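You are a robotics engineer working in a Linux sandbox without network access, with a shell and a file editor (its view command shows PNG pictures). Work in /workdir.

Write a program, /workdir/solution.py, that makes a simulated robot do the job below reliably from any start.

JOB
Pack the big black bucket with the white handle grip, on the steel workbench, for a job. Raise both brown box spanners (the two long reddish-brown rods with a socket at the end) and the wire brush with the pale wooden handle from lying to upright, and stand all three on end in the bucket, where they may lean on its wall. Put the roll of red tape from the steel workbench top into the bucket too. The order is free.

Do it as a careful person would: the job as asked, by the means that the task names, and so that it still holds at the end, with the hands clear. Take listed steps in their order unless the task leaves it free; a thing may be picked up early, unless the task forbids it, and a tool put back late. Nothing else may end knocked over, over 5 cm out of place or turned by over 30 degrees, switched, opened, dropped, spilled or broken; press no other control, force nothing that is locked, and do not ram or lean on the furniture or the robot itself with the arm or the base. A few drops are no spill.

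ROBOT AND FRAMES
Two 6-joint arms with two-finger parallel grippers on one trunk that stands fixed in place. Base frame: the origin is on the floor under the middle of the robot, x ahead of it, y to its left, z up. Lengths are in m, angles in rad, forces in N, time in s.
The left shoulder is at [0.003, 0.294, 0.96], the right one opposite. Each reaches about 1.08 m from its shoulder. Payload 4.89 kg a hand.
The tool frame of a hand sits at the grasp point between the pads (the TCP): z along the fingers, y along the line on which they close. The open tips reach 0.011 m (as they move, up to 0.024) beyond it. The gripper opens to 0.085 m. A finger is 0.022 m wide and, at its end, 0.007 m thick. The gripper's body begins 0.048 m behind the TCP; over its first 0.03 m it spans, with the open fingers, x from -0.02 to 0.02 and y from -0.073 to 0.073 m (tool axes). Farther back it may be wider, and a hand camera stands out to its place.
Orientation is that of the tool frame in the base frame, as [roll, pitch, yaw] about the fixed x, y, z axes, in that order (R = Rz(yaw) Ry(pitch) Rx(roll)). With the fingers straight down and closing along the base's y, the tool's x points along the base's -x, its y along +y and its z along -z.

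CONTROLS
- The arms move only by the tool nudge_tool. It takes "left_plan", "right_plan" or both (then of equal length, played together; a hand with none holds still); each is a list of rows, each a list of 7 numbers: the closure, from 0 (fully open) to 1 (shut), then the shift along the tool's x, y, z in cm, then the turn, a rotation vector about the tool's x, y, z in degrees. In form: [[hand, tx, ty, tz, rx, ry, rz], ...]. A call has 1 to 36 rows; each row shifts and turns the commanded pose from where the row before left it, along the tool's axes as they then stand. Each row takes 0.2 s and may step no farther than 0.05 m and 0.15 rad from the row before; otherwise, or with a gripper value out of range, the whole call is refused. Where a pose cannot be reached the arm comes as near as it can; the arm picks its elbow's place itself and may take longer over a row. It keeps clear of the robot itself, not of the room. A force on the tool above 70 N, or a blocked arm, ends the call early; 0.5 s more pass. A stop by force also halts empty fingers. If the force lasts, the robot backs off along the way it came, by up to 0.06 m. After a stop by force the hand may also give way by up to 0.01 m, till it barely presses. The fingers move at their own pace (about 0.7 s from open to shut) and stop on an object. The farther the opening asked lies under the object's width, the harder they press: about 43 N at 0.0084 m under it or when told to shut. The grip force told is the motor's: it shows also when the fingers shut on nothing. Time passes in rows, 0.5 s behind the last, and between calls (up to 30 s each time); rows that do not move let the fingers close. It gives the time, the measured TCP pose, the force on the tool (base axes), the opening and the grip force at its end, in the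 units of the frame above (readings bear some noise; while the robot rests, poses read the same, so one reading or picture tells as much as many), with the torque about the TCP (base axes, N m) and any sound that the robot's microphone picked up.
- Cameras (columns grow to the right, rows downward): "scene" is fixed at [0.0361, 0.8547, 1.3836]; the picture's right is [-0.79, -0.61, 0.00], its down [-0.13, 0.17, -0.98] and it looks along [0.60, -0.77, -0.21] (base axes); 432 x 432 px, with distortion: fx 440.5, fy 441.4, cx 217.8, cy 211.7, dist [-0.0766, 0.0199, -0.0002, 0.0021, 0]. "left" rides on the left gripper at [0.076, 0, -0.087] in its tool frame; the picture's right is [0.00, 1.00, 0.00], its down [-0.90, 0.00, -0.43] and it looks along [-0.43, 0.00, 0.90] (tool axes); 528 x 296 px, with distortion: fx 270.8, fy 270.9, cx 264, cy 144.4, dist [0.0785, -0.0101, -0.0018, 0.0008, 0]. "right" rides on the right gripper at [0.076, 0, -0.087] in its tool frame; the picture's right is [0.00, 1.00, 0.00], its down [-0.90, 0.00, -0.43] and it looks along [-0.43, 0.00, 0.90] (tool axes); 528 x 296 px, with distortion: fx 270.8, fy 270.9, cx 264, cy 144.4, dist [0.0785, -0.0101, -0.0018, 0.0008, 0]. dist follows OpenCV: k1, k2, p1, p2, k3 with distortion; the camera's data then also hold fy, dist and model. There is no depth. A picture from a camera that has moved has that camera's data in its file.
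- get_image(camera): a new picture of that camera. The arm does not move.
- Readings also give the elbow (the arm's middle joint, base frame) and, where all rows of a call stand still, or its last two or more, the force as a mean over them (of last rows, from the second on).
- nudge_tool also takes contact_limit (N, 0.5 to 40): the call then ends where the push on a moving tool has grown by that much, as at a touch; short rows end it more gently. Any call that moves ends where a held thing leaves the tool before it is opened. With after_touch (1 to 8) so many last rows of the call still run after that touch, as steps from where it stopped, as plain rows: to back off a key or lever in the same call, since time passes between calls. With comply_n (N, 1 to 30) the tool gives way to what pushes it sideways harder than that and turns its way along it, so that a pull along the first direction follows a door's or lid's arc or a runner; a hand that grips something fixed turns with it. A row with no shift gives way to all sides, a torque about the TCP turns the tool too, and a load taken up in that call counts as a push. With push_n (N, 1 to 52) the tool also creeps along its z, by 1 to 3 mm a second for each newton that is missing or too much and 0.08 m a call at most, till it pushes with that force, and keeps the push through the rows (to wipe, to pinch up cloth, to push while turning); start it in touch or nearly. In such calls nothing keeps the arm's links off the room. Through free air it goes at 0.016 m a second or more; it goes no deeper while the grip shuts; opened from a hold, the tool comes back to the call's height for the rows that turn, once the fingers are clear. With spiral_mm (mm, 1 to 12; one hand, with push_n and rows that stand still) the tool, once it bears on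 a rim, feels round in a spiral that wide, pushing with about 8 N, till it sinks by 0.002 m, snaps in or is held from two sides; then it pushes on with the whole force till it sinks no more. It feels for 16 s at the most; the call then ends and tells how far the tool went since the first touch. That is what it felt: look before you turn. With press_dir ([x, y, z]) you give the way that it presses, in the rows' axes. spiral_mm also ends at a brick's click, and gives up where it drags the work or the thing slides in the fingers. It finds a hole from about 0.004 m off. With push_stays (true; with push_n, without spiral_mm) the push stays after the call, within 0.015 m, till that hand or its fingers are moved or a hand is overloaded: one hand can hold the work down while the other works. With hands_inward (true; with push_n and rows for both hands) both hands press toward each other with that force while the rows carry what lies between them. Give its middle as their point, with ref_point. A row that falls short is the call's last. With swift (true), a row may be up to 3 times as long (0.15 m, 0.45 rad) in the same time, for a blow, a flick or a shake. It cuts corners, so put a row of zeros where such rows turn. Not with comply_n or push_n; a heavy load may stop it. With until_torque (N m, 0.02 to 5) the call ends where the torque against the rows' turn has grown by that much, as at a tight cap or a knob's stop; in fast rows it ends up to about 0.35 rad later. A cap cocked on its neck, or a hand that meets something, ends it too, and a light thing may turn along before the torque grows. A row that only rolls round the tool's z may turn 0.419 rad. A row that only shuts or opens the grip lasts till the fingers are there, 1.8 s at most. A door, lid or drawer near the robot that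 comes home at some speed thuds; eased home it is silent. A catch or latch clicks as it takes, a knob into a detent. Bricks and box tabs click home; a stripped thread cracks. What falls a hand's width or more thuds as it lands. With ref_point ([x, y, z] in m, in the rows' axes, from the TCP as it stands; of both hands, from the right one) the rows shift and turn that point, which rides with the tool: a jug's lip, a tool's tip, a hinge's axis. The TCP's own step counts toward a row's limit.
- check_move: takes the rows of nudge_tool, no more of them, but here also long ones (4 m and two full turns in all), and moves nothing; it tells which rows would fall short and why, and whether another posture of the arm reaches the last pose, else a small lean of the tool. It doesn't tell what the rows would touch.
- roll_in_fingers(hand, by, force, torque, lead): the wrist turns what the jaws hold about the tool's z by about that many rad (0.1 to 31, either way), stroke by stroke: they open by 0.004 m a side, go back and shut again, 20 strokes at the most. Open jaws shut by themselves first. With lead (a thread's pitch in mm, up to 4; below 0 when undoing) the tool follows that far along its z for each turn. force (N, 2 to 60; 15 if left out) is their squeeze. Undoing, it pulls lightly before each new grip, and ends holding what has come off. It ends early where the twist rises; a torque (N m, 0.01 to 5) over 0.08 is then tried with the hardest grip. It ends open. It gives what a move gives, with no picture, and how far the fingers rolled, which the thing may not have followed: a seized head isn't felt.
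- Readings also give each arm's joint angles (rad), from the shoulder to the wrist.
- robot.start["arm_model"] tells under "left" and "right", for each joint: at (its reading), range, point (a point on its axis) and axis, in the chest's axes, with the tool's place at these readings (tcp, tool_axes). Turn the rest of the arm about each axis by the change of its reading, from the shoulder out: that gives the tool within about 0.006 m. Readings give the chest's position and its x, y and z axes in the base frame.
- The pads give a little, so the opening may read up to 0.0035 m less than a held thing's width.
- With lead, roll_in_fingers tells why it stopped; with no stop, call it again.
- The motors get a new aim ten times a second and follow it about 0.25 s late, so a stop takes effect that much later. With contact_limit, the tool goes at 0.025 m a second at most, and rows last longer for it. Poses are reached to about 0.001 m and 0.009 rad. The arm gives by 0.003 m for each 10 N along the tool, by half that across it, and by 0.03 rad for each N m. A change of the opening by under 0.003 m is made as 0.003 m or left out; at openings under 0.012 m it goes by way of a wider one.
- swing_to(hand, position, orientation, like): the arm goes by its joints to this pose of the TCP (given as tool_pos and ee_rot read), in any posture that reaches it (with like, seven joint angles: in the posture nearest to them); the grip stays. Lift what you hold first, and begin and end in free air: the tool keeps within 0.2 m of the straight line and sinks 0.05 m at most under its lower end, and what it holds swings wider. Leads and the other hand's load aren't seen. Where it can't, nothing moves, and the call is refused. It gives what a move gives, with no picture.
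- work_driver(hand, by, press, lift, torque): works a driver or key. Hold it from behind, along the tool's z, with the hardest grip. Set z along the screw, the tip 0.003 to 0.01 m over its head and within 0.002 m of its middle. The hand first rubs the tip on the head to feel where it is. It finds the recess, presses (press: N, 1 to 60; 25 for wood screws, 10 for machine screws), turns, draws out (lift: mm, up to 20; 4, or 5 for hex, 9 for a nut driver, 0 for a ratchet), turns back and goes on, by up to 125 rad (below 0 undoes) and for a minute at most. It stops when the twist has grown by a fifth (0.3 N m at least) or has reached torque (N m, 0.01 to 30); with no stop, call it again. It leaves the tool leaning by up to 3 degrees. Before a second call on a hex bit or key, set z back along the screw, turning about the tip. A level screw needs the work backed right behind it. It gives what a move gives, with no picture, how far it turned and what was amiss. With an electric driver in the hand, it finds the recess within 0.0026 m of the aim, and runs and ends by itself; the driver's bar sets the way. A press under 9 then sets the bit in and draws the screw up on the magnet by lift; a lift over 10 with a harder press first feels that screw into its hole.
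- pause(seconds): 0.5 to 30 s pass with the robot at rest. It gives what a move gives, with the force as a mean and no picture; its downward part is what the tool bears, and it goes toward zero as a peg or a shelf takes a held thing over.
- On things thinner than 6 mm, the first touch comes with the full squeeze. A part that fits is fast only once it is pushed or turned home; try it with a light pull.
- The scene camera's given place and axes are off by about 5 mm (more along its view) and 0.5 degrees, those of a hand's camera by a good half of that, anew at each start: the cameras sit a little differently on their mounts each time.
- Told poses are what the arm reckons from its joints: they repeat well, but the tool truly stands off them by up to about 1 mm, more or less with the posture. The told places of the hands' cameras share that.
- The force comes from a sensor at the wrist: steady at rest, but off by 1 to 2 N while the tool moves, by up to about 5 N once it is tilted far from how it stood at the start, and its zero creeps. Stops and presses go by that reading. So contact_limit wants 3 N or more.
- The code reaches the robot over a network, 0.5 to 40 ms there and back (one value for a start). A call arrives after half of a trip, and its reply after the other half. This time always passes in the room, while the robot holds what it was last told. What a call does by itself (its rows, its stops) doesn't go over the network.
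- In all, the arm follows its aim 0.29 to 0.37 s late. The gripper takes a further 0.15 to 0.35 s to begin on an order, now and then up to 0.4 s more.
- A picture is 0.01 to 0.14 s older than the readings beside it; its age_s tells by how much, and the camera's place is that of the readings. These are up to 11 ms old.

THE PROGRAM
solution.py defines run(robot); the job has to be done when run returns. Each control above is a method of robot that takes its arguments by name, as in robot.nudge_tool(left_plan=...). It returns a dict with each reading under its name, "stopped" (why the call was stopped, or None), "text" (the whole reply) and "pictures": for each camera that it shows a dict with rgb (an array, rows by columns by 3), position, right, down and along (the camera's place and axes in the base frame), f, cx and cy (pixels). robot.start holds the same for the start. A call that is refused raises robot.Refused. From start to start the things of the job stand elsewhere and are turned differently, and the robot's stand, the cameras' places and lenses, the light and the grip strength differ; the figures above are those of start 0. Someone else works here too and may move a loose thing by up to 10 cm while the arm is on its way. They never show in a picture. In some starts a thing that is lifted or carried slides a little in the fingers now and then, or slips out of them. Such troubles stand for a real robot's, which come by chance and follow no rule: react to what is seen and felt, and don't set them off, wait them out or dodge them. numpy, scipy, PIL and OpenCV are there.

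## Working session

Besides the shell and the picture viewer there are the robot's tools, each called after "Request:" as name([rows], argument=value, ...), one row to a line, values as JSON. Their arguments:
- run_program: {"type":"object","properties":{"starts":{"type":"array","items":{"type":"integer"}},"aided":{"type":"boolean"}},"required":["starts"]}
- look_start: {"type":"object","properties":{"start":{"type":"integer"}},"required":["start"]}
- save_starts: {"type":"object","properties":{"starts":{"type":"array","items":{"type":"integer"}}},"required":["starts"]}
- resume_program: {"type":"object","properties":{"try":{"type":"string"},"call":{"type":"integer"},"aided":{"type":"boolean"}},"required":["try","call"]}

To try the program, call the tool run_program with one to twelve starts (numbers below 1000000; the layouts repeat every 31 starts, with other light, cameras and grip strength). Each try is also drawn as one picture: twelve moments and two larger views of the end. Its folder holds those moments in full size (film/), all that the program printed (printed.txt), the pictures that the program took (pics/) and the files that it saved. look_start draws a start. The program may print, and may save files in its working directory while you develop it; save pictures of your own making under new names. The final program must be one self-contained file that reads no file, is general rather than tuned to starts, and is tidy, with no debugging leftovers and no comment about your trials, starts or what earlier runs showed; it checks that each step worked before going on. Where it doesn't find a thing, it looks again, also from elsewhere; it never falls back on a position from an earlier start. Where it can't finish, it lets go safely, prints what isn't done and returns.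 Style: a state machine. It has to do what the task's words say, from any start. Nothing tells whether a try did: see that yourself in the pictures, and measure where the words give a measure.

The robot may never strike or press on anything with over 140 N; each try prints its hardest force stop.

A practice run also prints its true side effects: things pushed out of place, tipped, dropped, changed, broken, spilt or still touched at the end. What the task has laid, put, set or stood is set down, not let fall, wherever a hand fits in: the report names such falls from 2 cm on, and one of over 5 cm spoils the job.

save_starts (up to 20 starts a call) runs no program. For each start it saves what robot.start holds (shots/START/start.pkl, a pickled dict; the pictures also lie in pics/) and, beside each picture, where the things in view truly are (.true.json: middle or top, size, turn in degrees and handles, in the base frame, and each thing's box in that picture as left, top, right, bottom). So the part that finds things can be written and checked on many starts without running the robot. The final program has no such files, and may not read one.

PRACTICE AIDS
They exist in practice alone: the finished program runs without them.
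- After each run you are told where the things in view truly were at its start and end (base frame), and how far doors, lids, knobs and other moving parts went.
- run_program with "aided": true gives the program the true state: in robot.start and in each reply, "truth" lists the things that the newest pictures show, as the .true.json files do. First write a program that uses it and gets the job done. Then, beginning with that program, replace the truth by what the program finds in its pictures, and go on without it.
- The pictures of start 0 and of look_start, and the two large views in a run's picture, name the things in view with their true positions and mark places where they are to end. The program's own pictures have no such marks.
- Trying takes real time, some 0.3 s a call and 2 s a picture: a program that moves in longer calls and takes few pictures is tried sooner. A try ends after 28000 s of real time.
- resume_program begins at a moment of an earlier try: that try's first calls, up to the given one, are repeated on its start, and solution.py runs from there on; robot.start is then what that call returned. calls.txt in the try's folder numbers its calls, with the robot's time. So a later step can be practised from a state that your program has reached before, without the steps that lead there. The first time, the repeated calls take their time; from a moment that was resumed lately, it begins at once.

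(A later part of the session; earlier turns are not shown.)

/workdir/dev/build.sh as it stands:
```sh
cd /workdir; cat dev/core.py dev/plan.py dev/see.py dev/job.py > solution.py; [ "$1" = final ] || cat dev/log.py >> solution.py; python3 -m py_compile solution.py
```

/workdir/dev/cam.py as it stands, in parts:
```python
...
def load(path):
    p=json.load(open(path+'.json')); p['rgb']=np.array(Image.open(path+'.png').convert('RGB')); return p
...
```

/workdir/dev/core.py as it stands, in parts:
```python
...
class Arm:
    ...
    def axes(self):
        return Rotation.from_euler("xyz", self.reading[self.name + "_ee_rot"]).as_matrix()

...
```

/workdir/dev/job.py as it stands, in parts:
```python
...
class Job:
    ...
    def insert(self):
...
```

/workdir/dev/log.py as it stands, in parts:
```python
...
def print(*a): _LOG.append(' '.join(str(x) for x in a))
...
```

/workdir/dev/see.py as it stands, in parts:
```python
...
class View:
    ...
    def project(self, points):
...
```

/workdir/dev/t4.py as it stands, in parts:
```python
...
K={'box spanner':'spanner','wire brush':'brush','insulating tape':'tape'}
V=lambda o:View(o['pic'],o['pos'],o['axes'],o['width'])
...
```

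```bash
cd /workdir && cat dev/job.py; cat dev/log.py
```

```text
WANTED = {"tape": 1, "brush": 1, "spanner": 2}
PARKED = {"left": pose([0.42, 0.45, 1.34], 180, 0), "right": pose([0.36, -0.56, 1.3], 180, 0)}
SIDES = (-60, 90, 15)       # of the bucket, for the rods in their order
CAMERA = np.array([0.076, 0.0, -0.087])


class Setback(Exception):
    """A step has not worked."""


class Job:
    """The state machine: each state is a method that returns the next one."""

    def __init__(self, robot):
        self.robot = robot
        self.left, self.right = Arm(robot, "left"), Arm(robot, "right")
        self.room = self.front = self.clutter = None
        self.things = []            # still on the bench
        self.packed = []
        self.grasp = self.target = None
        self.way_out = []           # back to free air, for the hand that has the grasp
        self.setbacks = 0

    def run(self):
        state = self.locate_bucket
        while state:
            self.note(state.__name__)
            try:
                state = state()
            except (Setback, self.robot.Refused) as trouble:
                print("Setback:", trouble)
                self.setbacks += 1
                state = self.recover if self.setbacks < 8 else None

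    def note(self, *words):
        pass

    def peek(self, grasp):
        pass

    def go(self, arm, *ways, **options):
        if not arm.move(*ways, **options):
            raise Setback(arm.stopped or "the %s hand fell short of its goal" % arm.name)

    def travel(self, arm, goal, held=None):
        ways = self.room.route(arm, arm.pose, goal, held)
        if not ways:
            raise Setback("no free way for the %s hand" % arm.name)
        self.note("travel", arm.name, np.round(goal, 2), len(ways), "%.3f" % self.room.clearance(arm, [arm.pose, *ways], arm.width, held, CLUTTER))
        self.go(arm, *ways)

    def park(self, arm):
        if np.linalg.norm(arm.pose[:3] - PARKED[arm.name][:3]) > 0.02:
            self.travel(arm, PARKED[arm.name])

    def leave(self):
        self.go(self.grasp.arm, *self.way_out, step=0.025)
        self.way_out = []

    def missing(self):
        return {kind: count - self.packed.count(kind) for kind, count in WANTED.items() if count > self.packed.count(kind)}

    def holds(self):
        low, high = self.grasp.shape["width"]
        return self.grasp.arm.closure == 1 and low < self.grasp.arm.width < high

    def check_hold(self):
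        if not self.holds():
            raise Setback("the %s is not in the fingers" % self.grasp.thing.kind)

    def locate_bucket(self):
        self.go(self.left, self.left.within_reach(pose([0.58, 0.36, 1.37], 180, 8)))
        centre, plain = find_bucket(self.left.look(), np.array([0.7, 0.36]), 0.25)
        self.room = Room(centre)
        self.front = centre[0] - FLOOR_RADIUS
        self.note("bucket", centre, plain)
        return self.inspect

    def view_bucket(self, heading):
        over = pose([self.room.bucket[0] - 0.02, self.room.bucket[1], 1.48], heading, 25)
        self.travel(self.left, self.left.within_reach(shifted(over, -axes_of(over) @ CAMERA)))
        view = self.left.look()
        centre, plain = find_bucket(view, self.room.bucket, 0.13)
        self.note("bucket", centre, plain)
        return centre

    def inspect(self):
        self.park(self.right)
        self.left.open_to(OPENING)
        self.room.bucket = (self.view_bucket(45) + self.view_bucket(300)) / 2
        return self.survey if self.missing() else self.finish

    def survey(self):
        self.park(self.left)
        bucket, views = self.room.bucket, []
        for y in (-0.8, -0.56, -0.33):
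            self.travel(self.right, self.right.within_reach(pose([self.front + 0.05, bucket[1] + y, 1.24], 180, 6)))
            views.append(self.right.look())
        low, high = [self.front - 0.05, bucket[1] - 1.15], [self.front + 0.42, bucket[1] + 0.1]
        self.things = []
        for kind, count in self.missing().items():
            self.things += find(kind, views, low, high, self.front)[:count]
        self.clutter = Clutter(views, low, high, self.front)
        self.note("things", ["%s %.0f s%.2f" % (t, t.heading, t.score) for t in self.things])
        return self.choose

    def choose(self):
        order = list(WANTED)
        things = sorted(self.things, key=lambda t: (order.index(t.kind), t.centre[0]))
        if "tape" in self.missing():
            things = [t for t in things if t.kind == "tape"]
        for thing in things:
            if self.plan_pack(thing) or self.plan_relay(thing):
                return self.approach
        raise Setback("nothing in reach")

    def merit(self, grasp, free):
        """Room for the arm and for the fingers, and a liking for an upright hand."""
        frame = axes_of(grasp.pose)
        fingers = [grasp.pose[:3] + frame @ [0, s * (grasp.shape["gap"] / 2 + y), z]
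                   for s in (-1, 1) for y, z in ((0.006, 0.015), (0.02, -0.025))]
        return min(grasp.room, 0.05) + min(free(np.array(fingers)).min(), 0.025) - 2e-4 * abs(grasp.pose[4]) - 2e-5 * abs(grasp.pose[3] - 180)

    def free_of(self, thing):
        return self.clutter.without(thing, [t for t in self.things if t is not thing])

    def plan_pack(self, thing):
        free = self.free_of(thing)
        grasps = self.room.grasps(self.left, thing, True)
        if not grasps:
            return False
        self.grasp, self.target = max(grasps, key=lambda g: self.merit(g, free)), None
        return True

    def spots(self, thing, free):
        """Places on the bench for a thing, the freest first."""
        headings = [0] if thing.kind == "tape" else (235, 250, 265, 90, 105, 120)
        rated = []
        for x in self.front + np.arange(0.04, 0.18, 0.015):
            for y in self.room.bucket[1] - np.arange(0.22, 0.8, 0.03):
                for heading in headings:
                    spot = Thing(thing.kind, (x, y), heading)
                    line = spot.line()
                    gap = min(free(line).min() - SHAPES[thing.kind]["radius"], free(spot.centre) - 0.035)
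                    inside = line[:, 0].min() - self.front - SHAPES[thing.kind]["radius"]
                    apart = min([t.distance(line).min() for t in self.things if t is not thing]
                                + [bucket_distance(line, self.room.bucket).min() - 0.015])
                    if inside > 0.008 and apart > 0.03:
                        rated.append((min(gap, 0.025) + 0.3 * min(x - self.front, 0.09), spot))
        return sorted(rated, key=lambda r: -r[0])

    def plan_relay(self, thing):
        free = self.free_of(thing)
        grasps = sorted(self.room.grasps(self.right, thing, False), key=lambda g: -self.merit(g, free))
        best = (-1.0, None, None)
        for rating, spot in self.spots(thing, free) if grasps else ():
            if rating + 0.05 < best[0] + 0.003:
                break
            if thing.kind == "tape":
                takes = [Grasp(self.left, spot, h, TAPE_TILT, 0.0).choose_approach(self.room) for h in (210, 240)]
            else:
                takes = [Grasp(self.left, spot, (spot.heading + 180) % 360, ROD_TILT, SHAPES[spot.kind]["hold"]).choose_approach(self.room)]
            rating += min(max(g.room for g in takes), 0.05)
            if rating <= best[0] or max(g.room for g in takes) < 0.025 or not self.has_slack(spot):
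                continue
            for grasp in grasps[:6]:
                target = self.laying(grasp, spot)
                if target:
                    best = (rating, grasp, target)
                    break
        self.grasp, self.target = best[1:]
        self.note("relay rating %.3f" % best[0], self.target and (str(self.target.thing), self.target.thing.heading, np.round(self.target.pose, 3)))
        return self.grasp is not None

    def has_slack(self, spot):
        """Whether the left hand still gets at a thing that ends up a little farther away."""
        farther = spot.centre + 0.012 * flat(heading_of(spot.centre - self.left.base))
        return bool(self.room.grasps(self.left, Thing(spot.kind, farther, spot.heading), True))

    def laying(self, grasp, spot):
        """The grasp as it will be with the thing lying at the spot, if the arm can do that."""
        turned = grasp.pose[3] + spot.heading - grasp.thing.heading
        headings = {"tape": [grasp.pose[3], 180, 150, 210], "brush": [turned % 360],
                    "spanner": sorted([turned % 360, (turned + 180) % 360], key=lambda h: abs(h - grasp.pose[3]))}[spot.kind]
        for heading in headings:
            target = Grasp(grasp.arm, spot, heading, grasp.pose[4], grasp.hold).choose_approach(self.room)
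            if target.room > 0.025:
                return target
        return None

    def refind(self, arm, thing):
        seen = find_again(thing, arm.look(), self.front)
        self.note("refind", seen and "%s %.0f s%.2f" % (seen, seen.heading, seen.score))
        if not seen:
            raise Setback("the %s is no longer there" % thing)
        return seen

    def approach(self):
        grasp = self.grasp
        arm, thing = grasp.arm, grasp.thing
        self.park(self.right if arm is self.left else self.left)
        arm.open_to(grasp.shape["gap"])
        self.travel(arm, grasp.over)
        for stage in ("over", "near"):
            if stage == "near":
                self.way_out = [grasp.over]
                self.go(arm, grasp.near)
            seen = self.refind(arm, thing)
            turn = 0.0 if thing.kind == "tape" else seen.heading - thing.heading
            thing.centre, thing.heading = seen.centre, thing.heading + turn
            grasp = self.grasp = Grasp(arm, thing, grasp.pose[3] + turn, grasp.pose[4], grasp.hold).choose_approach(self.room)
        return self.grip

    def grip(self):
        grasp, arm = self.grasp, self.grasp.arm
        self.way_out = [shifted(grasp.pose, 0.035 * UP), grasp.near, grasp.over]
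        self.go(arm, shifted(grasp.pose, 0.05 * UP))
        arm.move(grasp.pose, step=0.01, contact_limit=5)
        if arm.pose[2] - grasp.pose[2] > 0.006:
            raise Setback("the fingers met something at the %s" % grasp.thing)
        arm.open_to(0)
        self.note("width", arm.width)
        self.check_hold()
        self.leave()
        self.check_hold()
        self.peek(grasp)
        return self.lay_down if self.target else self.insert

    def set_down(self, target):
        """Put what the hand holds on the bench, and draw back."""
        arm = target.arm
        self.travel(arm, target.over, self.grasp)
        self.way_out = [target.near, target.over]
        self.go(arm, target.near)
        self.peek(self.grasp)
        arm.move(shifted(target.pose, -0.008 * UP), step=0.01, contact_limit=7)
        self.note("laid", np.round(arm.pose - target.pose, 4), bool(arm.stopped), arm.width)
        self.check_hold()
        arm.open_to(target.shape["gap"])
        self.way_out.insert(0, shifted(arm.pose, 0.035 * UP))
        self.leave()

    def lay_down(self):
        self.set_down(self.target)
        thing = self.refind(self.target.arm, self.target.thing)
        self.things[self.things.index(self.grasp.thing)] = thing
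        return self.approach if self.plan_pack(thing) else self.survey

    def plan_insertion(self):
        if self.grasp.thing.kind == "tape":
            return self.room.tape_way(self.grasp)
        liked = SIDES[min(len(self.room.standing), 2)]
        options = [self.room.rod_way(self.grasp, side) for side in sorted(range(-105, 121, 15), key=lambda s: abs(s - liked))]
        return max(options, key=lambda option: min(option[1], 0.007))

    def insert(self):
        grasp, arm, kind = self.grasp, self.left, self.grasp.thing.kind
        ways, room = self.plan_insertion()
        self.note("way", np.round(ways[-1], 3), "room %.3f" % room)
        self.travel(arm, ways[0], grasp)
        self.check_hold()
        self.peek(grasp)
        self.way_out = [ways[0]]
        self.go(arm, ways[1], step=0.01, contact_limit=6)
        self.way_out = [ways[1], ways[0]]
        self.peek(grasp)
        arm.move(*ways[2:], shifted(ways[-1], -0.025 * UP), step=0.01, contact_limit=4)
        self.note("set", np.round(arm.pose - ways[-1], 4), bool(arm.stopped), arm.width, arm.reading["left_wrist_force"])
        self.peek(grasp)
        self.check_hold()
        arm.open_to(0.072 if kind == "tape" else grasp.shape["gap"])
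        self.peek(grasp)
        frame = axes_of(arm.pose)
        foot = arm.position + frame @ grasp.foot - self.room.bucket
        if kind == "tape":
            self.room.tape = foot
        else:
            self.room.standing.append((foot, foot - frame @ grasp.to_foot * grasp.shape["length"]))
            back = shifted(arm.pose, -0.06 * frame[:, 2])
            self.way_out = [back, shifted(back, 0.15 * UP)]
            self.note("out room %.3f" % self.room.clearance(arm, self.way_out, arm.width))
        self.packed.append(kind)
        self.leave()
        return self.inspect

    def recover(self):
        """Get the hand back into free air and empty."""
        if self.grasp:
            arm = self.grasp.arm
            arm.play([[arm.closure, 0, 0, 0, 0, 0, 0]])
            if arm.closure == 1 and not self.holds():
                arm.open_to(self.grasp.shape["gap"])
            if self.way_out:
                self.leave()
            if self.holds():
                self.set_down(self.grasp)
        return self.inspect if self.room else self.locate_bucket

    def finish(self):
        self.park(self.left)
        self.park(self.right)
        return None


def run(robot):
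    Job(robot).run()


import pickle as _pk, traceback as _tb
np.set_printoptions(suppress=True, precision=4, linewidth=200)
_K={'box spanner':'spanner','wire brush':'brush','insulating tape':'tape','bucket':'bucket'}
import builtins as _bi
_LOG=[]
def print(*a): _LOG.append(' '.join(str(x) for x in a))
class _Spy:
    def __init__(s,r): s._r=r; s.n=0; s.t=0; s.truth=[]; s.shots=[]; s.last=r.start; s.known={}
    def __getattr__(s,k):
        v=getattr(s._r,k)
        if k in('start','Refused') or not callable(v): return v
        def f(**kw):
            o=v(**kw); s.n+=1; s.t=o.get('time',s.t)
            if 'time' in o: s.last=o
            if o.get('stopped') and 'contact_limit' not in kw: print('   !! call',s.n,'t',s.t,'stopped:',o['stopped'])
            snd=[l for l in o.get('text','').split('\n') if 'sound' in l or 'heard' in l or 'thud' in l]
            if snd: print('   ~~ call',s.n,snd)
            if k=='get_image':
                s.truth=[t for t in o.get('truth') or [] if t['name'] in _K]
                c=kw['camera']
                if c!='scene': s.shots.append(dict(n=s.n,cam=c,pic=o['pictures'][c],pos=np.array(s.last[c+'_tool_pos']),axes=Rotation.from_euler('xyz',s.last[c+'_ee_rot']).as_matrix(),width=s.last[c+'_gripper_width'],truth=s.truth,state=s.state))
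                for t in s.truth:
                    key=(tuple(t['centre']),t['yaw'],t['tilt'])
                    old=s.known.setdefault(t['name'],[])
                    if not any(np.abs(np.array(key[0])-o_[0]).max()<0.003 and abs(key[2]-o_[2])<2 for o_ in old):
                        old.append(key); print('      T',s.n,_K[t['name']],t['centre'],'yaw',t['yaw'],'tilt',t['tilt'],t['foot_top_z'])
            return o
        return f
class DevJob(Job):
    def __init__(s,robot): s.spy=_Spy(robot); s.spy.state=''; Job.__init__(s,s.spy); s.aided='truth' in robot.start
    def note(s,*w):
        if len(w)==1: s.spy.state=w[0]
        print('[%d %.0fs]'%(s.spy.n,s.spy.t),*w)
    def peek(s,g):
        if not s.aided: return
        g.arm.look(); a=g.arm
        for t in s.spy.truth:
            if _K[t['name']]==g.thing.kind:
                d=(np.array(t['centre'])-a.position)@a.axes-g.centre
                if g.thing.kind=='brush': d-=np.array([-np.sin(np.radians(g.pose[4])),0,np.cos(np.radians(g.pose[4]))])*.013
                if np.linalg.norm(d)<0.075: print('      in hand off',np.round(d*1000),'along %.0f'%(1000*d@g.to_foot),'tilt',t['tilt'],'expected %.0f'%abs(a.pose[4]-g.pose[4]))
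def run(robot):
    j=DevJob(robot)
    try: j.run()
    except Exception: _tb.print_exc(); print(_tb.format_exc())
    _pk.dump(j.spy.shots,open('shots.pkl','wb'))
    open('log.txt','w').write('\n'.join(_LOG)+'\n')
    _bi.print('packed',j.packed,'setbacks',j.setbacks,'CRASH' if any('Traceback' in l for l in _LOG) else '')
```

```bash
cd /workdir && sh dev/build.sh && ls runs | tail -30 && cat dev/show.py && cat dev/t2.py && cat dev/t11.py && cat dev/t4.py && cat runs/012_start3/printed.txt | cut -c1-200 | tail -90
```

```text
002_start1
004_start1
005_start1
006_start0
006_start10
006_start12
006_start14
006_start17
006_start2
006_start23
006_start27
006_start29
006_start3
006_start5
006_start9
007_start0
008_start0
009_start0
010_start0
011_start0
012_start1
012_start2
012_start3
012_start4
012_start5
012_start6
013_start2
014_start2
import sys,pickle,numpy as np,cv2
from PIL import Image
# show.py run n n n ...   (picture call numbers) ; g=gamma
run=sys.argv[1]; S=pickle.load(open(f'runs/{run}/shots.pkl','rb'))
args=sys.argv[2:]; g=[float(a[2:]) for a in args if a.startswith('g=')]; g=g[0] if g else 1
ns=[int(a) for a in args if '=' not in a]
if not ns: print([(s['n'],s['cam'][0],s['state']) for s in S]); sys.exit()
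ims=[]
for n in ns:
    s=min(S,key=lambda s:abs(s['n']-n)); im=(255*(np.array(s['pic']['rgb'])/255.)**(1/g)).astype(np.uint8).copy()
    cv2.putText(im,'%d %s %s'%(s['n'],s['cam'],s['state']),(3,14),0,0.45,(0,255,0)); ims.append(im)
w=2 if len(ims)<=4 else 3
while len(ims)%w: ims.append(ims[0]*0)
Image.fromarray(np.vstack([np.hstack(ims[i:i+w]) for i in range(0,len(ims),w)])).save('v/a.png')
import pickle,itertools,json,time
exec(open('dev/core.py').read());exec(open('dev/plan.py').read())
class Rb: start=pickle.load(open('shots/1/start.pkl','rb'))
L=Arm(Rb,'left');Rr=Arm(Rb,'right')
def truth(s):
    T={}
    for c in ['scene','left','right']:
        for t in json.load(open(f'shots/{s}/pics/000_{c}.true.json'))['things']: T[(t['name'],tuple(t['centre']))]=t
    K={'box spanner':'spanner','wire brush':'brush','insulating tape':'tape'}
    return np.array([t['centre'][:2]+[0] for t in T.values() if t['name']=='bucket'][0]),[Thing(K[t['name']],t['centre'],t['yaw']+(180 if t['name']=='wire brush' else 0)) for t in T.values() if t['name'] in K]
if __name__=='__main__':
  for s in range(31):
    B,th=truth(s); room=Room(B); o='%d '%s
    for t in sorted(th,key=lambda t:(t.kind,t.centre[1])):
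        g=room.grasps(L,t,True); r=room.grasps(Rr,t,False)
        o+='| %s L%d(%s) R%d '%(t.kind,len(g),','.join('%d:%.0f'%(x.pose[3],x.room*1000) for x in sorted(g,key=lambda x:-x.room)[:2]),len(r))
        if s<2 and t.kind=='tape' and g:
            t0=time.time(); w,c=room.tape_way(g[0]); print(w[-1]-[*B,0,0],c,time.time()-t0)
    print(o)
import sys;sys.path.insert(0,'dev')
from t4 import *
# every take-view of given runs against the truth
out=[]
for f in sum([sorted(glob.glob(f'runs/{a}*/shots.pkl')) for a in sys.argv[1:]],[]):
  for s in pickle.load(open(f,'rb')):
    if s['pos'][2]>1.1 or s['state'] not in('take','approach'): continue
    T=[t for t in s['truth'] if t['name'] in K and t['centre'][2]<0.9]
    if not T: continue
    t=min(T,key=lambda t:np.linalg.norm(t['centre'][:2]-s['pos'][:2])); c=np.array(t['centre'])
    F=find(K[t['name']],[V(s)],c-.13,c+.13,0.6); F.sort(key=lambda x:np.linalg.norm(x.centre-c)-.15*x.score)
    out.append('%s%d z%.2f %s'%(s['cam'][0],s['n'],s['pos'][2],cmp(F[0],T) if F else 'NONE '+t['name']))
print(' | '.join(out))
import pickle,glob,time
for f in ('core','plan','see'): exec(open(f'dev/{f}.py').read())
K={'box spanner':'spanner','wire brush':'brush','insulating tape':'tape'}
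V=lambda o:View(o['pic'],o['pos'],o['axes'],o['width'])
def cmp(th,truth):
    c=[t for t in truth if K.get(t['name'])==th.kind]
    if not c: return '%s FALSE %.2f'%(th,th.score)
    t=min(c,key=lambda t:np.linalg.norm(t['centre'][:2]-th.centre[:2]))
    d=(th.centre[:2]-t['centre'][:2])*1000; m=360 if th.kind=='brush' else 180
    a=(th.heading+180-t['yaw']+m/2)%m-m/2
    return '%s %+.0f %+.0f %s s%.2f'%(th.kind[:2],d[0],d[1],'' if th.kind=='tape' else '%+.1f°'%a,th.score)
if __name__=='__main__':
  for f in sorted(glob.glob('runs/006_start*/survey.pkl')):
    o=pickle.load(open(f,'rb')); truth=sum([x['truth'] for x in o],[])
    Bt=np.array([t['centre'] for t in truth if t['name']=='bucket'][0])
    t0=time.time(); B,sc=find_bucket(V(o[0]),np.array([0.7,0.36]),0.25); t1=time.time()
    s='%s B %+.0f %+.0f s%.2f |'%(f[14:16],*(1000*(B-Bt)[:2]),sc)
    views=[V(x) for x in o[1:]]
    for k in ('tape','brush','spanner'):
        s+=' | '+'; '.join(cmp(t,truth) for t in find(k,views,[B[0]-.15,B[1]-1.15],[B[0]+.3,B[1]],B[0]-.1,0.3))
    print(s,'%.1f %.1f'%(t1-t0,time.time()-t1))
[121 249s] survey
[121 249s] travel left [  0.42   0.45   1.34 180.     0.  ] 1 0.137
[122 254s] travel right [  0.66  -0.49   1.24 180.     6.  ] 1 0.229
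[124 257s] travel right [  0.66  -0.25   1.24 180.     6.  ] 1 0.225
[126 260s] travel right [  0.63  -0.04   1.24 180.     6.  ] 1 0.066
[128 261s] things ['brush at (0.681, -0.126) 97 s0.58', 'spanner at (0.727, -0.457) 71 s0.83', 'spanner at (0.736, -0.130) 104 s0.63']
[128 261s] choose
[128 261s] relay rating 0.080 ('brush at (0.679, -0.300)', 90, array([ 0.679, -0.33 ,  0.891, 90.   , 20.   ]))
[128 261s] approach
[129 263s] travel right [ 0.68 -0.16  1.08 97.4  20.  ] 1 0.069
[131 267s] refind None
Setback: the brush at (0.681, -0.126) is no longer there
[131 267s] recover
[132 268s] inspect
[132 268s] travel right [  0.36  -0.56   1.3  180.     0.  ] 1 0.070
[134 272s] travel left [ 0.67  0.29  1.37 45.   25.  ] 1 0.171
[136 277s] bucket [0.7106 0.3104 0.    ] 0.6303192978916772
[136 277s] travel left [  0.68   0.34   1.37 300.    25.  ] 3 0.045
[139 287s] bucket [0.7139 0.3099 0.    ] 0.6465368857602807
[139 287s] survey
[139 287s] travel left [  0.42   0.45   1.34 180.     0.  ] 1 0.136
[140 292s] travel right [  0.66  -0.49   1.24 180.     6.  ] 1 0.229
[142 295s] travel right [  0.66  -0.25   1.24 180.     6.  ] 1 0.225
[144 296s] travel right [  0.63  -0.04   1.24 180.     6.  ] 1 0.066
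[146 298s] things ['brush at (0.676, -0.127) 276 s0.55', 'spanner at (0.726, -0.457) 71 s0.83', 'spanner at (0.736, -0.129) 104 s0.62']
[146 298s] choose
[146 298s] relay rating 0.083 ('brush at (0.664, -0.330)', 90, array([  0.664,  -0.36 ,   0.891, 270.   ,  20.   ]))
[146 298s] approach
[147 300s] travel right [ 0.67 -0.1   1.08 96.4  20.  ] 1 0.067
[149 304s] refind None
Setback: the brush at (0.676, -0.127) is no longer there
[149 304s] recover
[150 305s] inspect
[150 305s] travel right [  0.36  -0.56   1.3  180.     0.  ] 1 0.070
[152 309s] travel left [ 0.67  0.29  1.37 45.   25.  ] 1 0.172
[154 314s] bucket [0.7114 0.3099 0.    ] 0.6311108381484681
[154 314s] travel left [  0.68   0.34   1.37 300.    25.  ] 3 0.047
[157 325s] bucket [0.714  0.3094 0.    ] 0.6430799926241735
[157 325s] survey
[157 325s] travel left [  0.42   0.45   1.34 180.     0.  ] 1 0.138
[158 330s] travel right [  0.66  -0.49   1.24 180.     6.  ] 1 0.229
[160 333s] travel right [  0.66  -0.25   1.24 180.     6.  ] 1 0.225
[162 336s] travel right [  0.63  -0.04   1.24 180.     6.  ] 1 0.067
[164 338s] things ['brush at (0.676, -0.127) 277 s0.55', 'spanner at (0.726, -0.457) 71 s0.85', 'spanner at (0.736, -0.130) 104 s0.63']
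[164 338s] choose
[164 338s] relay rating 0.084 ('brush at (0.664, -0.330)', 90, array([  0.664,  -0.36 ,   0.891, 270.   ,  20.   ]))
[164 338s] approach
[165 339s] travel right [ 0.67 -0.1   1.08 96.6  20.  ] 1 0.069
[167 343s] refind None
Setback: the brush at (0.676, -0.127) is no longer there
[167 343s] recover
[168 344s] inspect
[168 344s] travel right [  0.36  -0.56   1.3  180.     0.  ] 1 0.069
[170 348s] travel left [ 0.67  0.29  1.37 45.   25.  ] 1 0.170
[172 354s] bucket [0.7105 0.31   0.    ] 0.6386360417182485
[172 354s] travel left [  0.68   0.34   1.37 300.    25.  ] 3 0.052
[175 364s] bucket [0.7138 0.3093 0.    ] 0.6226437577192138
[175 364s] survey
[175 364s] travel left [  0.42   0.45   1.34 180.     0.  ] 1 0.136
[176 369s] travel right [  0.66  -0.49   1.24 180.     6.  ] 1 0.229
[178 371s] travel right [  0.66  -0.25   1.24 180.     6.  ] 1 0.225
[180 373s] travel right [  0.63  -0.04   1.24 180.     6.  ] 1 0.067
[182 375s] things ['brush at (0.681, -0.127) 97 s0.58', 'spanner at (0.726, -0.457) 71 s0.83', 'spanner at (0.736, -0.130) 104 s0.63']
[182 375s] choose
[182 375s] relay rating 0.083 ('brush at (0.664, -0.330)', 90, array([ 0.664, -0.36 ,  0.891, 90.   , 20.   ]))
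[182 375s] approach
[183 377s] travel right [ 0.68 -0.16  1.08 97.4  20.  ] 1 0.066
[185 381s] refind None
Setback: the brush at (0.681, -0.127) is no longer there
[185 381s] recover
[186 382s] inspect
[186 382s] travel right [  0.36  -0.56   1.3  180.     0.  ] 1 0.069
[188 387s] travel left [ 0.67  0.29  1.37 45.   25.  ] 1 0.171
[190 392s] bucket [0.7107 0.3108 0.    ] 0.6266416759916259
[190 392s] travel left [  0.68   0.34   1.37 300.    25.  ] 3 0.048
[193 402s] bucket [0.714  0.3096 0.    ] 0.6325165249982887
[193 402s] survey
[193 402s] travel left [  0.42   0.45   1.34 180.     0.  ] 1 0.139
[194 407s] travel right [  0.66  -0.49   1.24 180.     6.  ] 1 0.229
[196 410s] travel right [  0.66  -0.25   1.24 180.     6.  ] 1 0.225
[198 412s] travel right [  0.63  -0.04   1.24 180.     6.  ] 1 0.066
[200 414s] things ['brush at (0.676, -0.128) 277 s0.56', 'spanner at (0.727, -0.457) 71 s0.84', 'spanner at (0.736, -0.130) 105 s0.63']
[200 414s] choose
[200 414s] relay rating 0.080 ('brush at (0.679, -0.300)', 90, array([  0.679,  -0.33 ,   0.891, 270.   ,  20.   ]))
[200 414s] approach
[201 416s] travel right [ 0.67 -0.1   1.08 96.6  20.  ] 1 0.068
[203 420s] refind None
Setback: the brush at (0.676, -0.128) is no longer there
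........................................................................................................................................................................................................
packed ['tape'] setbacks 8
```

View /workdir/start0/pics/000_scene.png

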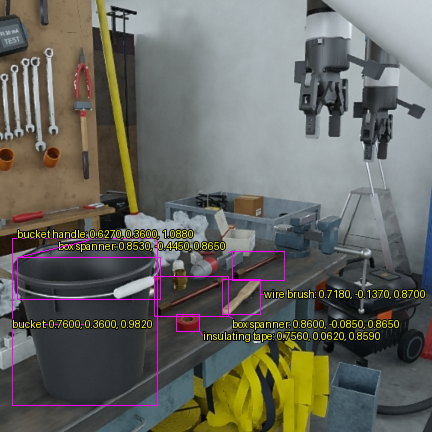

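```bash
cd /workdir && python3 dev/show.py 012_start3; python3 dev/show.py 012_start3 88 90 95 128 g=1.2; grep -n " T " runs/012_start3/printed.txt | cut -c1-150 | head -40
```

```text
[(2, 'l', 'locate_bucket'), (6, 'l', 'inspect'), (9, 'l', 'inspect'), (12, 'r', 'survey'), (14, 'r', 'survey'), (16, 'r', 'survey'), (19, 'r', 'approach'), (21, 'r', 'approach'), (26, 'r', 'grip'), (29, 'r', 'lay_down'), (33, 'r', 'lay_down'), (37, 'l', 'approach'), (39, 'l', 'approach'), (44, 'l', 'grip'), (46, 'l', 'insert'), (48, 'l', 'insert'), (50, 'l', 'insert'), (52, 'l', 'insert'), (56, 'l', 'inspect'), (59, 'l', 'inspect'), (62, 'r', 'survey'), (64, 'r', 'survey'), (66, 'r', 'survey'), (69, 'r', 'approach'), (71, 'r', 'approach'), (82, 'l', 'inspect'), (85, 'l', 'inspect'), (88, 'r', 'survey'), (90, 'r', 'survey'), (92, 'r', 'survey'), (95, 'r', 'approach'), (100, 'l', 'inspect'), (103, 'l', 'inspect'), (106, 'r', 'survey'), (108, 'r', 'survey'), (110, 'r', 'survey'), (113, 'r', 'approach'), (118, 'l', 'inspect'), (121, 'l', 'inspect'), (124, 'r', 'survey'), (126, 'r', 'survey'), (128, 'r', 'survey'), (131, 'r', 'approach'), (136, 'l', 'inspect'), (139, 'l', 'inspect'), (142, 'r', 'survey'), (144, 'r', 'survey'), (146, 'r', 'survey'), (149, 'r', 'approach'), (154, 'l', 'inspect'), (157, 'l', 'inspect'), (160, 'r', 'survey'), (162, 'r', 'survey'), (164, 'r', 'survey'), (167, 'r', 'approach'), (172, 'l', 'inspect'), (175, 'l', 'inspect'), (178, 'r', 'survey'), (180, 'r', 'survey'), (182, 'r', 'survey'), (185, 'r', 'approach'), (190, 'l', 'inspect'), (193, 'l', 'inspect'), (196, 'r', 'survey'), (198, 'r', 'survey'), (200, 'r', 'survey'), (203, 'r', 'approach')]
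2:      T 2 spanner [0.729, -0.455, 0.865] yaw -109.0 tilt 0 [0.849, 0.881]
3:      T 2 bucket [0.71, 0.31, 0.982] yaw -90.0 tilt 0 [0.85, 1.115]
4:      T 2 spanner [0.738, -0.131, 0.865] yaw -75.0 tilt 0 [0.849, 0.881]
5:      T 2 brush [0.632, -0.132, 0.87] yaw -83.0 tilt 0 [0.85, 0.89]
6:      T 2 tape [0.805, 0.093, 0.859] yaw 19.0 tilt 0 [0.85, 0.869]
28:      T 26 tape [0.774, 0.069, 1.049] yaw 19.0 tilt 1 [1.039, 1.059]
32:      T 29 tape [0.681, -0.119, 0.939] yaw 19.0 tilt 0 [0.929, 0.948]
35:      T 33 tape [0.681, -0.12, 0.859] yaw 19.0 tilt 0 [0.85, 0.869]
44:      T 44 tape [0.681, -0.122, 1.05] yaw 17.0 tilt 1 [1.04, 1.059]
49:      T 46 tape [0.66, 0.294, 1.18] yaw -24.0 tilt 34 [1.155, 1.205]
51:      T 48 tape [0.681, 0.294, 0.978] yaw -24.0 tilt 34 [0.953, 1.003]
54:      T 50 tape [0.681, 0.293, 0.878] yaw -25.0 tilt 34 [0.854, 0.903]
56:      T 52 tape [0.686, 0.291, 0.863] yaw -27.0 tilt 0 [0.854, 0.873]
83:      T 82 brush [0.692, -0.125, 0.868] yaw -83.0 tilt 178 [0.845, 0.891]
```

View /workdir/v/a.png

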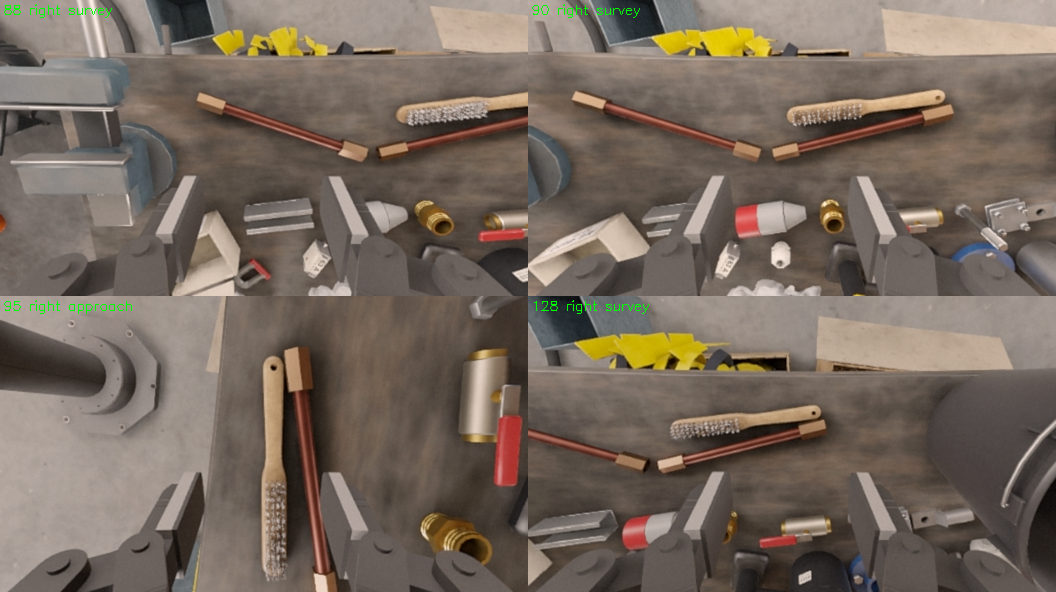

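```bash
cd /workdir && python3 dev/show.py 012_start4 | cut -c1-1800; grep -n "in hand\|Setback\|set \|way " runs/012_start4/printed.txt | cut -c1-140 | head -60
```

```text
[(2, 'l', 'locate_bucket'), (6, 'l', 'inspect'), (9, 'l', 'inspect'), (12, 'r', 'survey'), (14, 'r', 'survey'), (16, 'r', 'survey'), (19, 'r', 'approach'), (21, 'r', 'approach'), (26, 'r', 'grip'), (29, 'r', 'lay_down'), (33, 'r', 'lay_down'), (37, 'l', 'approach'), (39, 'l', 'approach'), (44, 'l', 'grip'), (46, 'l', 'insert'), (48, 'l', 'insert'), (50, 'l', 'insert'), (52, 'l', 'insert'), (56, 'l', 'inspect'), (59, 'l', 'inspect'), (62, 'r', 'survey'), (64, 'r', 'survey'), (66, 'r', 'survey'), (69, 'r', 'approach'), (71, 'r', 'approach'), (76, 'r', 'grip'), (79, 'r', 'lay_down'), (83, 'r', 'lay_down'), (87, 'l', 'approach'), (89, 'l', 'approach'), (94, 'l', 'grip'), (96, 'l', 'insert'), (98, 'l', 'insert'), (100, 'l', 'insert'), (102, 'l', 'insert'), (106, 'l', 'inspect'), (109, 'l', 'inspect'), (112, 'r', 'survey'), (114, 'r', 'survey'), (116, 'r', 'survey'), (119, 'r', 'approach'), (121, 'r', 'approach'), (126, 'r', 'grip'), (129, 'r', 'lay_down'), (133, 'r', 'lay_down'), (137, 'l', 'approach'), (139, 'l', 'approach'), (144, 'l', 'grip'), (146, 'l', 'insert'), (148, 'l', 'insert'), (150, 'l', 'insert'), (152, 'l', 'insert'), (156, 'l', 'inspect'), (159, 'l', 'inspect'), (162, 'r', 'survey'), (164, 'r', 'survey'), (166, 'r', 'survey'), (169, 'r', 'approach'), (171, 'r', 'approach'), (176, 'r', 'grip'), (179, 'r', 'lay_down'), (183, 'r', 'lay_down'), (187, 'l', 'approach'), (189, 'l', 'approach'), (194, 'l', 'grip'), (196, 'l', 'insert'), (198, 'l', 'insert'), (200, 'l', 'insert'), (202, 'l', 'insert'), (206, 'l', 'inspect'), (209, 'l', 'inspect')]
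29:      in hand off [ 2. -0. -0.] along 2 tilt 0 expected 0
33:      in hand off [ 2.  0. -0.] along 2 tilt 0 expected 0
45:      in hand off [ 7. -0. -2.] along 7 tilt 0 expected 0
47:[44 75s] way [  0.64    0.39    0.892 153.     20.5  ] room 0.006
50:      in hand off [ 8. -1. -3.] along 9 tilt 33 expected 35
52:      in hand off [ 8. -1. -2.] along 9 tilt 33 expected 34
53:[49 93s] set [-0.0003  0.     -0.0041  0.0117  0.0119] True 0.0598 [0.3, 1.1, -0.3]
55:      in hand off [ 9. -1. -2.] along 9 tilt 27 expected 35
58:      in hand off [ 7. -4. 13.] along 3 tilt 0 expected 35
79:      in hand off [ 4. -0.  1.] along 4 tilt 0 expected 0
83:      in hand off [ 2. -0.  7.] along 4 tilt 2 expected 0
95:      in hand off [-6. -1. -6.] along -8 tilt 1 expected 0
97:[94 175s] way [  0.699   0.345   1.037 120.    -36.   ] room 0.014
100:      in hand off [-7. -1. -5.] along -8 tilt 88 expected 86
102:      in hand off [-7. -1. -5.] along -9 tilt 84 expected 82
103:[99 196s] set [ 0.0009 -0.0004 -0.0049 -0.05    0.0182] True 0.0196 [-0.5, -1.1, 0.8]
105:      in hand off [-7. -1. -5.] along -9 tilt 78 expected 76
107:      in hand off [  8.  -0. -15.] along -3 tilt 86 expected 76
129:      in hand off [4. 0. 1.] along 4 tilt 1 expected 0
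133:      in hand off [ 4. -0.  3.] along 4 tilt 2 expected 0
145:      in hand off [ 1. -0.  7.] along 5 tilt 15 expected 0
147:[144 273s] way [  0.66    0.484   1.036 270.    -36.   ] room 0.018
150:      in hand off [1. 0. 7.] along 5 tilt 101 expected 86
152:      in hand off [1. 1. 6.] along 5 tilt 97 expected 82
153:[149 295s] set [-0.0002 -0.0007  0.0073  0.0891 -0.3828] True 0.0185 [-0.9, 0.7, -3.5]
155:      in hand off [2. 1. 7.] along 6 tilt 91 expected 76
157:      in hand off [-0.  3.  9.] along 5 tilt 90 expected 76
179:      in hand off [4. 0. 2.] along 5 tilt 2 expected 0
183:      in hand off [ 4. -0.  2.] along 5 tilt 5 expected 0
195:      in hand off [ 1. -1.  6.] along 4 tilt 15 expected 0
197:[194 374s] way [  0.728   0.432   1.036 195.    -36.   ] room 0.006
200:      in hand off [ 2. -0.  5.] along 4 tilt 101 expected 86
202:      in hand off [ 2. -0.  5.] along 5 tilt 96 expected 82
203:[199 395s] set [-0.0001 -0.0002  0.0057  0.1229 -0.3828] True 0.0185 [-1.2, -1.3, -3.7]
206:      in hand off [ 50.  81. -30.] along 19 tilt 90 expected 76
207:      in hand off [2. 0. 5.] along 5 tilt 91 expected 76
208:      in hand off [ 50.  81. -31.] along 19 tilt 90 expected 76
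209:      in hand off [1. 1. 6.] along 5 tilt 90 expected 76
```

```bash
cd /workdir && python3 dev/show.py 012_start4 94 96 98 144 146 148 206 209 121 g=1.3
```

```text
(no output)
```

View /workdir/v/a.png

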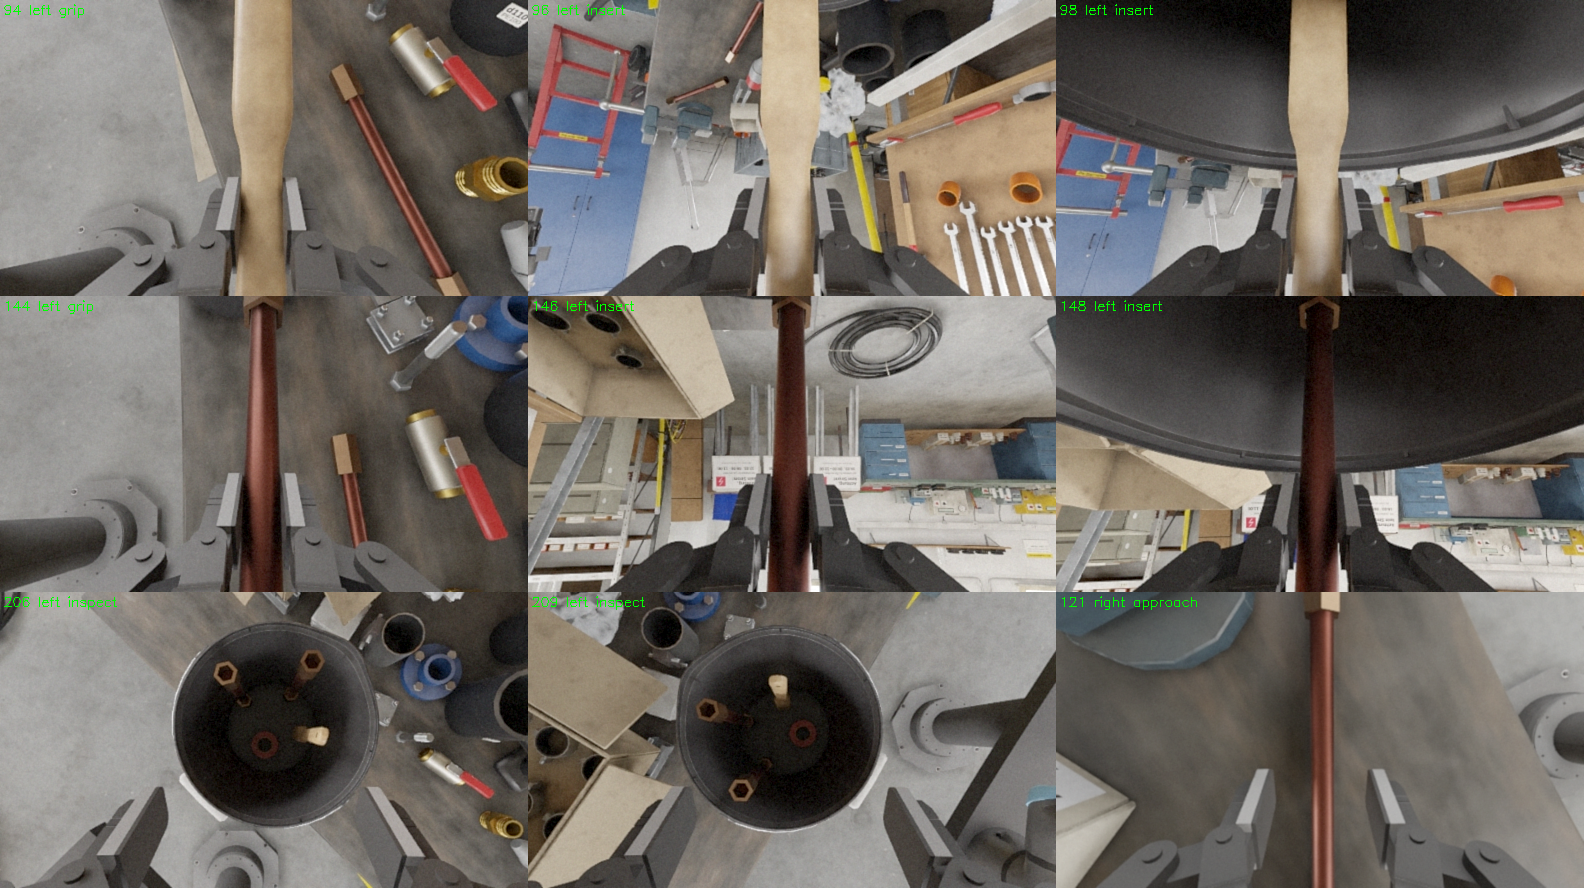

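```bash
cd /workdir && cat > dev/t12.py <<'EOF'
import sys;sys.path.insert(0,'dev')
from t4 import *
HALF={'spanner':0.0098,'brush':0.015}
def slant_in_hand(view, kind, pos, axes, half, lift):
    colour = cv2.GaussianBlur(np.log(view.rgb + 15), (0, 0), 0.8)
    edges = np.tanh(np.abs(np.gradient(colour, axis=1)).max(-1) / 0.15)
    sh=SHAPES[kind]
    pivot=(sh['rise']-lift)*np.array([-np.sin(np.radians(40)),0,np.cos(np.radians(40))])
    u=sh['hold']+np.linspace(0.012,0.085,25)
    slants=np.arange(25,62,1.0)
    a=np.radians(slants)
    axis=pivot+u[:,None,None]*np.stack([np.cos(a),0*a,np.sin(a)],-1)   # u, slant, 3
    sides=[view.project(pos+(axis+[0,s*half,0])@axes.T)[0] for s in(-1,1)]
    inside=sides[0][...,1]>1
    best=np.zeros(len(slants))
    for near in np.arange(-9,9.1,0.5):
        for far in near*0.7+np.arange(-4,4.1,0.5):
            sh_=np.linspace(near,far,len(u)).astype(np.float32)[:,None]
            e=sum(cv2.remap(edges,p[...,0]+sh_,p[...,1].copy(),cv2.INTER_LINEAR) for p in sides)
            best=np.maximum(best,(e*inside).sum(0)/inside.sum(0)/2)
    return slants[best.argmax()]-40,best.max(),best.max()-np.median(best)
if __name__=='__main__':
  for f in sorted(glob.glob('runs/01[0-9]*/shots.pkl')):
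    out=[]
    for s in pickle.load(open(f,'rb')):
        if s['cam']!='left' or s['state'] not in('grip','insert') or not 0.012<s['width']<0.03: continue
        T=[t for t in s['truth'] if t['name'] in K and t['name']!='insulating tape']
        if not T: continue
        t=min(T,key=lambda t:np.linalg.norm(t['centre']-s['pos'])); k=K[t['name']]
        if np.linalg.norm(t['centre']-s['pos'])>0.08: continue
        tilt=np.degrees(np.arctan2(s['axes'][2,0],np.hypot(*s['axes'][:2,0])))
        true=t['tilt']-abs(tilt-40)
        t0=time.time();e,sc,c=slant_in_hand(V(s),k,s['pos'],s['axes'],HALF[k],0.0 if k=='spanner' else 0.004)
        out.append('%s%d %.0f/%.0f(%.2f)'%(k[0],s['n'],e,true,c))
    print(f[5:15],' '.join(out),'%.2fs'%(time.time()-t0) if out else '')
EOF
python3 dev/t12.py
```

```text
010_start0  
012_start1 b120 -1/-0(0.35) b122 0/-0(0.32) b124 -1/-0(0.39) b126 -1/0(0.26) s197 20/32(0.22) s199 9/0(0.09) s201 9/1(0.10) s203 14/1(0.07) s248 10/1(0.20) s250 21/-43(0.02) s252 -15/-43(0.07) s254 -12/-42(0.13) 0.03s
012_start2 b94 2/1(0.24) b96 1/0(0.30) b98 1/-0(0.38) b100 2/-0(0.32) s208 20/179(0.30) s252 21/179(0.28) s296 21/179(0.28) s298 19/8(0.29) s300 15/16(0.24) s302 16/28(0.06) s373 21/68(0.31) s375 16/2(0.30) s377 13/6(0.23) s379 20/9(0.03) 0.03s
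012_start3  
012_start4 b94 2/1(0.23) b96 4/2(0.22) b98 4/2(0.35) b100 5/2(0.32) s144 21/15(0.18) s146 21/15(0.15) s148 21/15(0.12) s150 3/15(0.02) s194 21/15(0.19) s196 21/15(0.28) s198 21/14(0.16) s200 20/15(0.07) 0.03s
012_start5 b94 -1/1(0.28) b96 -1/-0(0.27) b98 -2/-0(0.43) b100 -1/0(0.25) s144 10/3(0.18) s146 15/0(0.20) s148 9/0(0.10) s150 9/0(0.14) s195 10/-0(0.17) s197 14/0(0.23) s199 11/1(0.14) s201 16/0(0.15) 0.03s
012_start6 b119 -1/-0(0.30) b121 -1/0(0.26) b123 -1/-0(0.44) b125 -1/0(0.32) s169 10/2(0.20) s171 15/0(0.19) s173 10/-0(0.15) s175 11/-1(0.12) s220 10/2(0.21) s222 12/0(0.16) s224 10/-0(0.16) s226 14/-1(0.16) 0.03s
```

```bash
cd /workdir && sed -i "s/'spanner':0.0098/'spanner':float(sys.argv[1]) if len(sys.argv)>1 else 0.009/" dev/t12.py && python3 dev/t12.py 0.009 | sed 's/b[0-9]* [-0-9/]*([0-9.]*) //g'; python3 dev/t12.py 0.0087 | sed 's/b[0-9]* [-0-9/]*([0-9.]*) //g'; python3 dev/show.py 012_start1 197 199 248 250 252 254 g=1.3
```

```text
010_start0  
012_start1 s197 14/32(0.09) s199 4/0(0.13) s201 1/1(0.10) s203 2/1(0.05) s248 2/1(0.07) s250 -6/-43(0.06) s252 -10/-43(0.03) s254 -15/-42(0.12) 0.03s
012_start2 s208 18/179(0.09) s252 17/179(0.09) s296 18/179(0.08) s298 9/8(0.09) s300 5/16(0.12) s302 21/28(0.05) s373 18/68(0.07) s375 6/2(0.14) s377 4/6(0.09) s379 20/9(0.04) 0.03s
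012_start3  
012_start4 s144 19/15(0.31) s146 21/15(0.30) s148 21/15(0.22) s150 -2/15(0.04) s194 20/15(0.29) s196 20/15(0.38) s198 20/14(0.21) s200 18/15(0.04) 0.03s
012_start5 s144 1/3(0.05) s146 7/0(0.12) s148 2/0(0.12) s150 1/0(0.08) s195 1/-0(0.04) s197 5/0(0.17) s199 3/1(0.15) s201 8/0(0.04) 0.03s
012_start6 s169 1/2(0.09) s171 6/0(0.15) s173 3/-0(0.17) s175 2/-1(0.15) s220 2/2(0.08) s222 4/0(0.16) s224 2/-0(0.09) s226 21/-1(0.08) 0.03s
010_start0  
012_start1 s197 10/32(0.07) s199 -1/0(0.12) s201 -1/1(0.09) s203 21/1(0.05) s248 -1/1(0.05) s250 -8/-43(0.09) s252 -13/-43(0.04) s254 -15/-42(0.04) 0.03s
012_start2 s208 14/179(0.07) s252 14/179(0.07) s296 14/179(0.07) s298 5/8(0.10) s300 2/16(0.12) s302 21/28(0.06) s373 14/68(0.06) s375 3/2(0.16) s377 2/6(0.10) s379 21/9(0.03) 0.03s
012_start3  
012_start4 s144 16/15(0.27) s146 19/15(0.27) s148 21/15(0.20) s150 -2/15(0.03) s194 15/15(0.24) s196 18/15(0.35) s198 16/14(0.18) s200 21/15(0.04) 0.02s
012_start5 s144 7/3(0.05) s146 3/0(0.13) s148 0/0(0.13) s150 -2/0(0.09) s195 6/-0(0.05) s197 2/0(0.16) s199 1/1(0.14) s201 4/0(0.04) 0.03s
012_start6 s169 -2/2(0.07) s171 2/0(0.16) s173 0/-0(0.17) s175 -1/-1(0.15) s220 -1/2(0.07) s222 0/0(0.17) s224 -1/-0(0.09) s226 21/-1(0.10) 0.03s
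```

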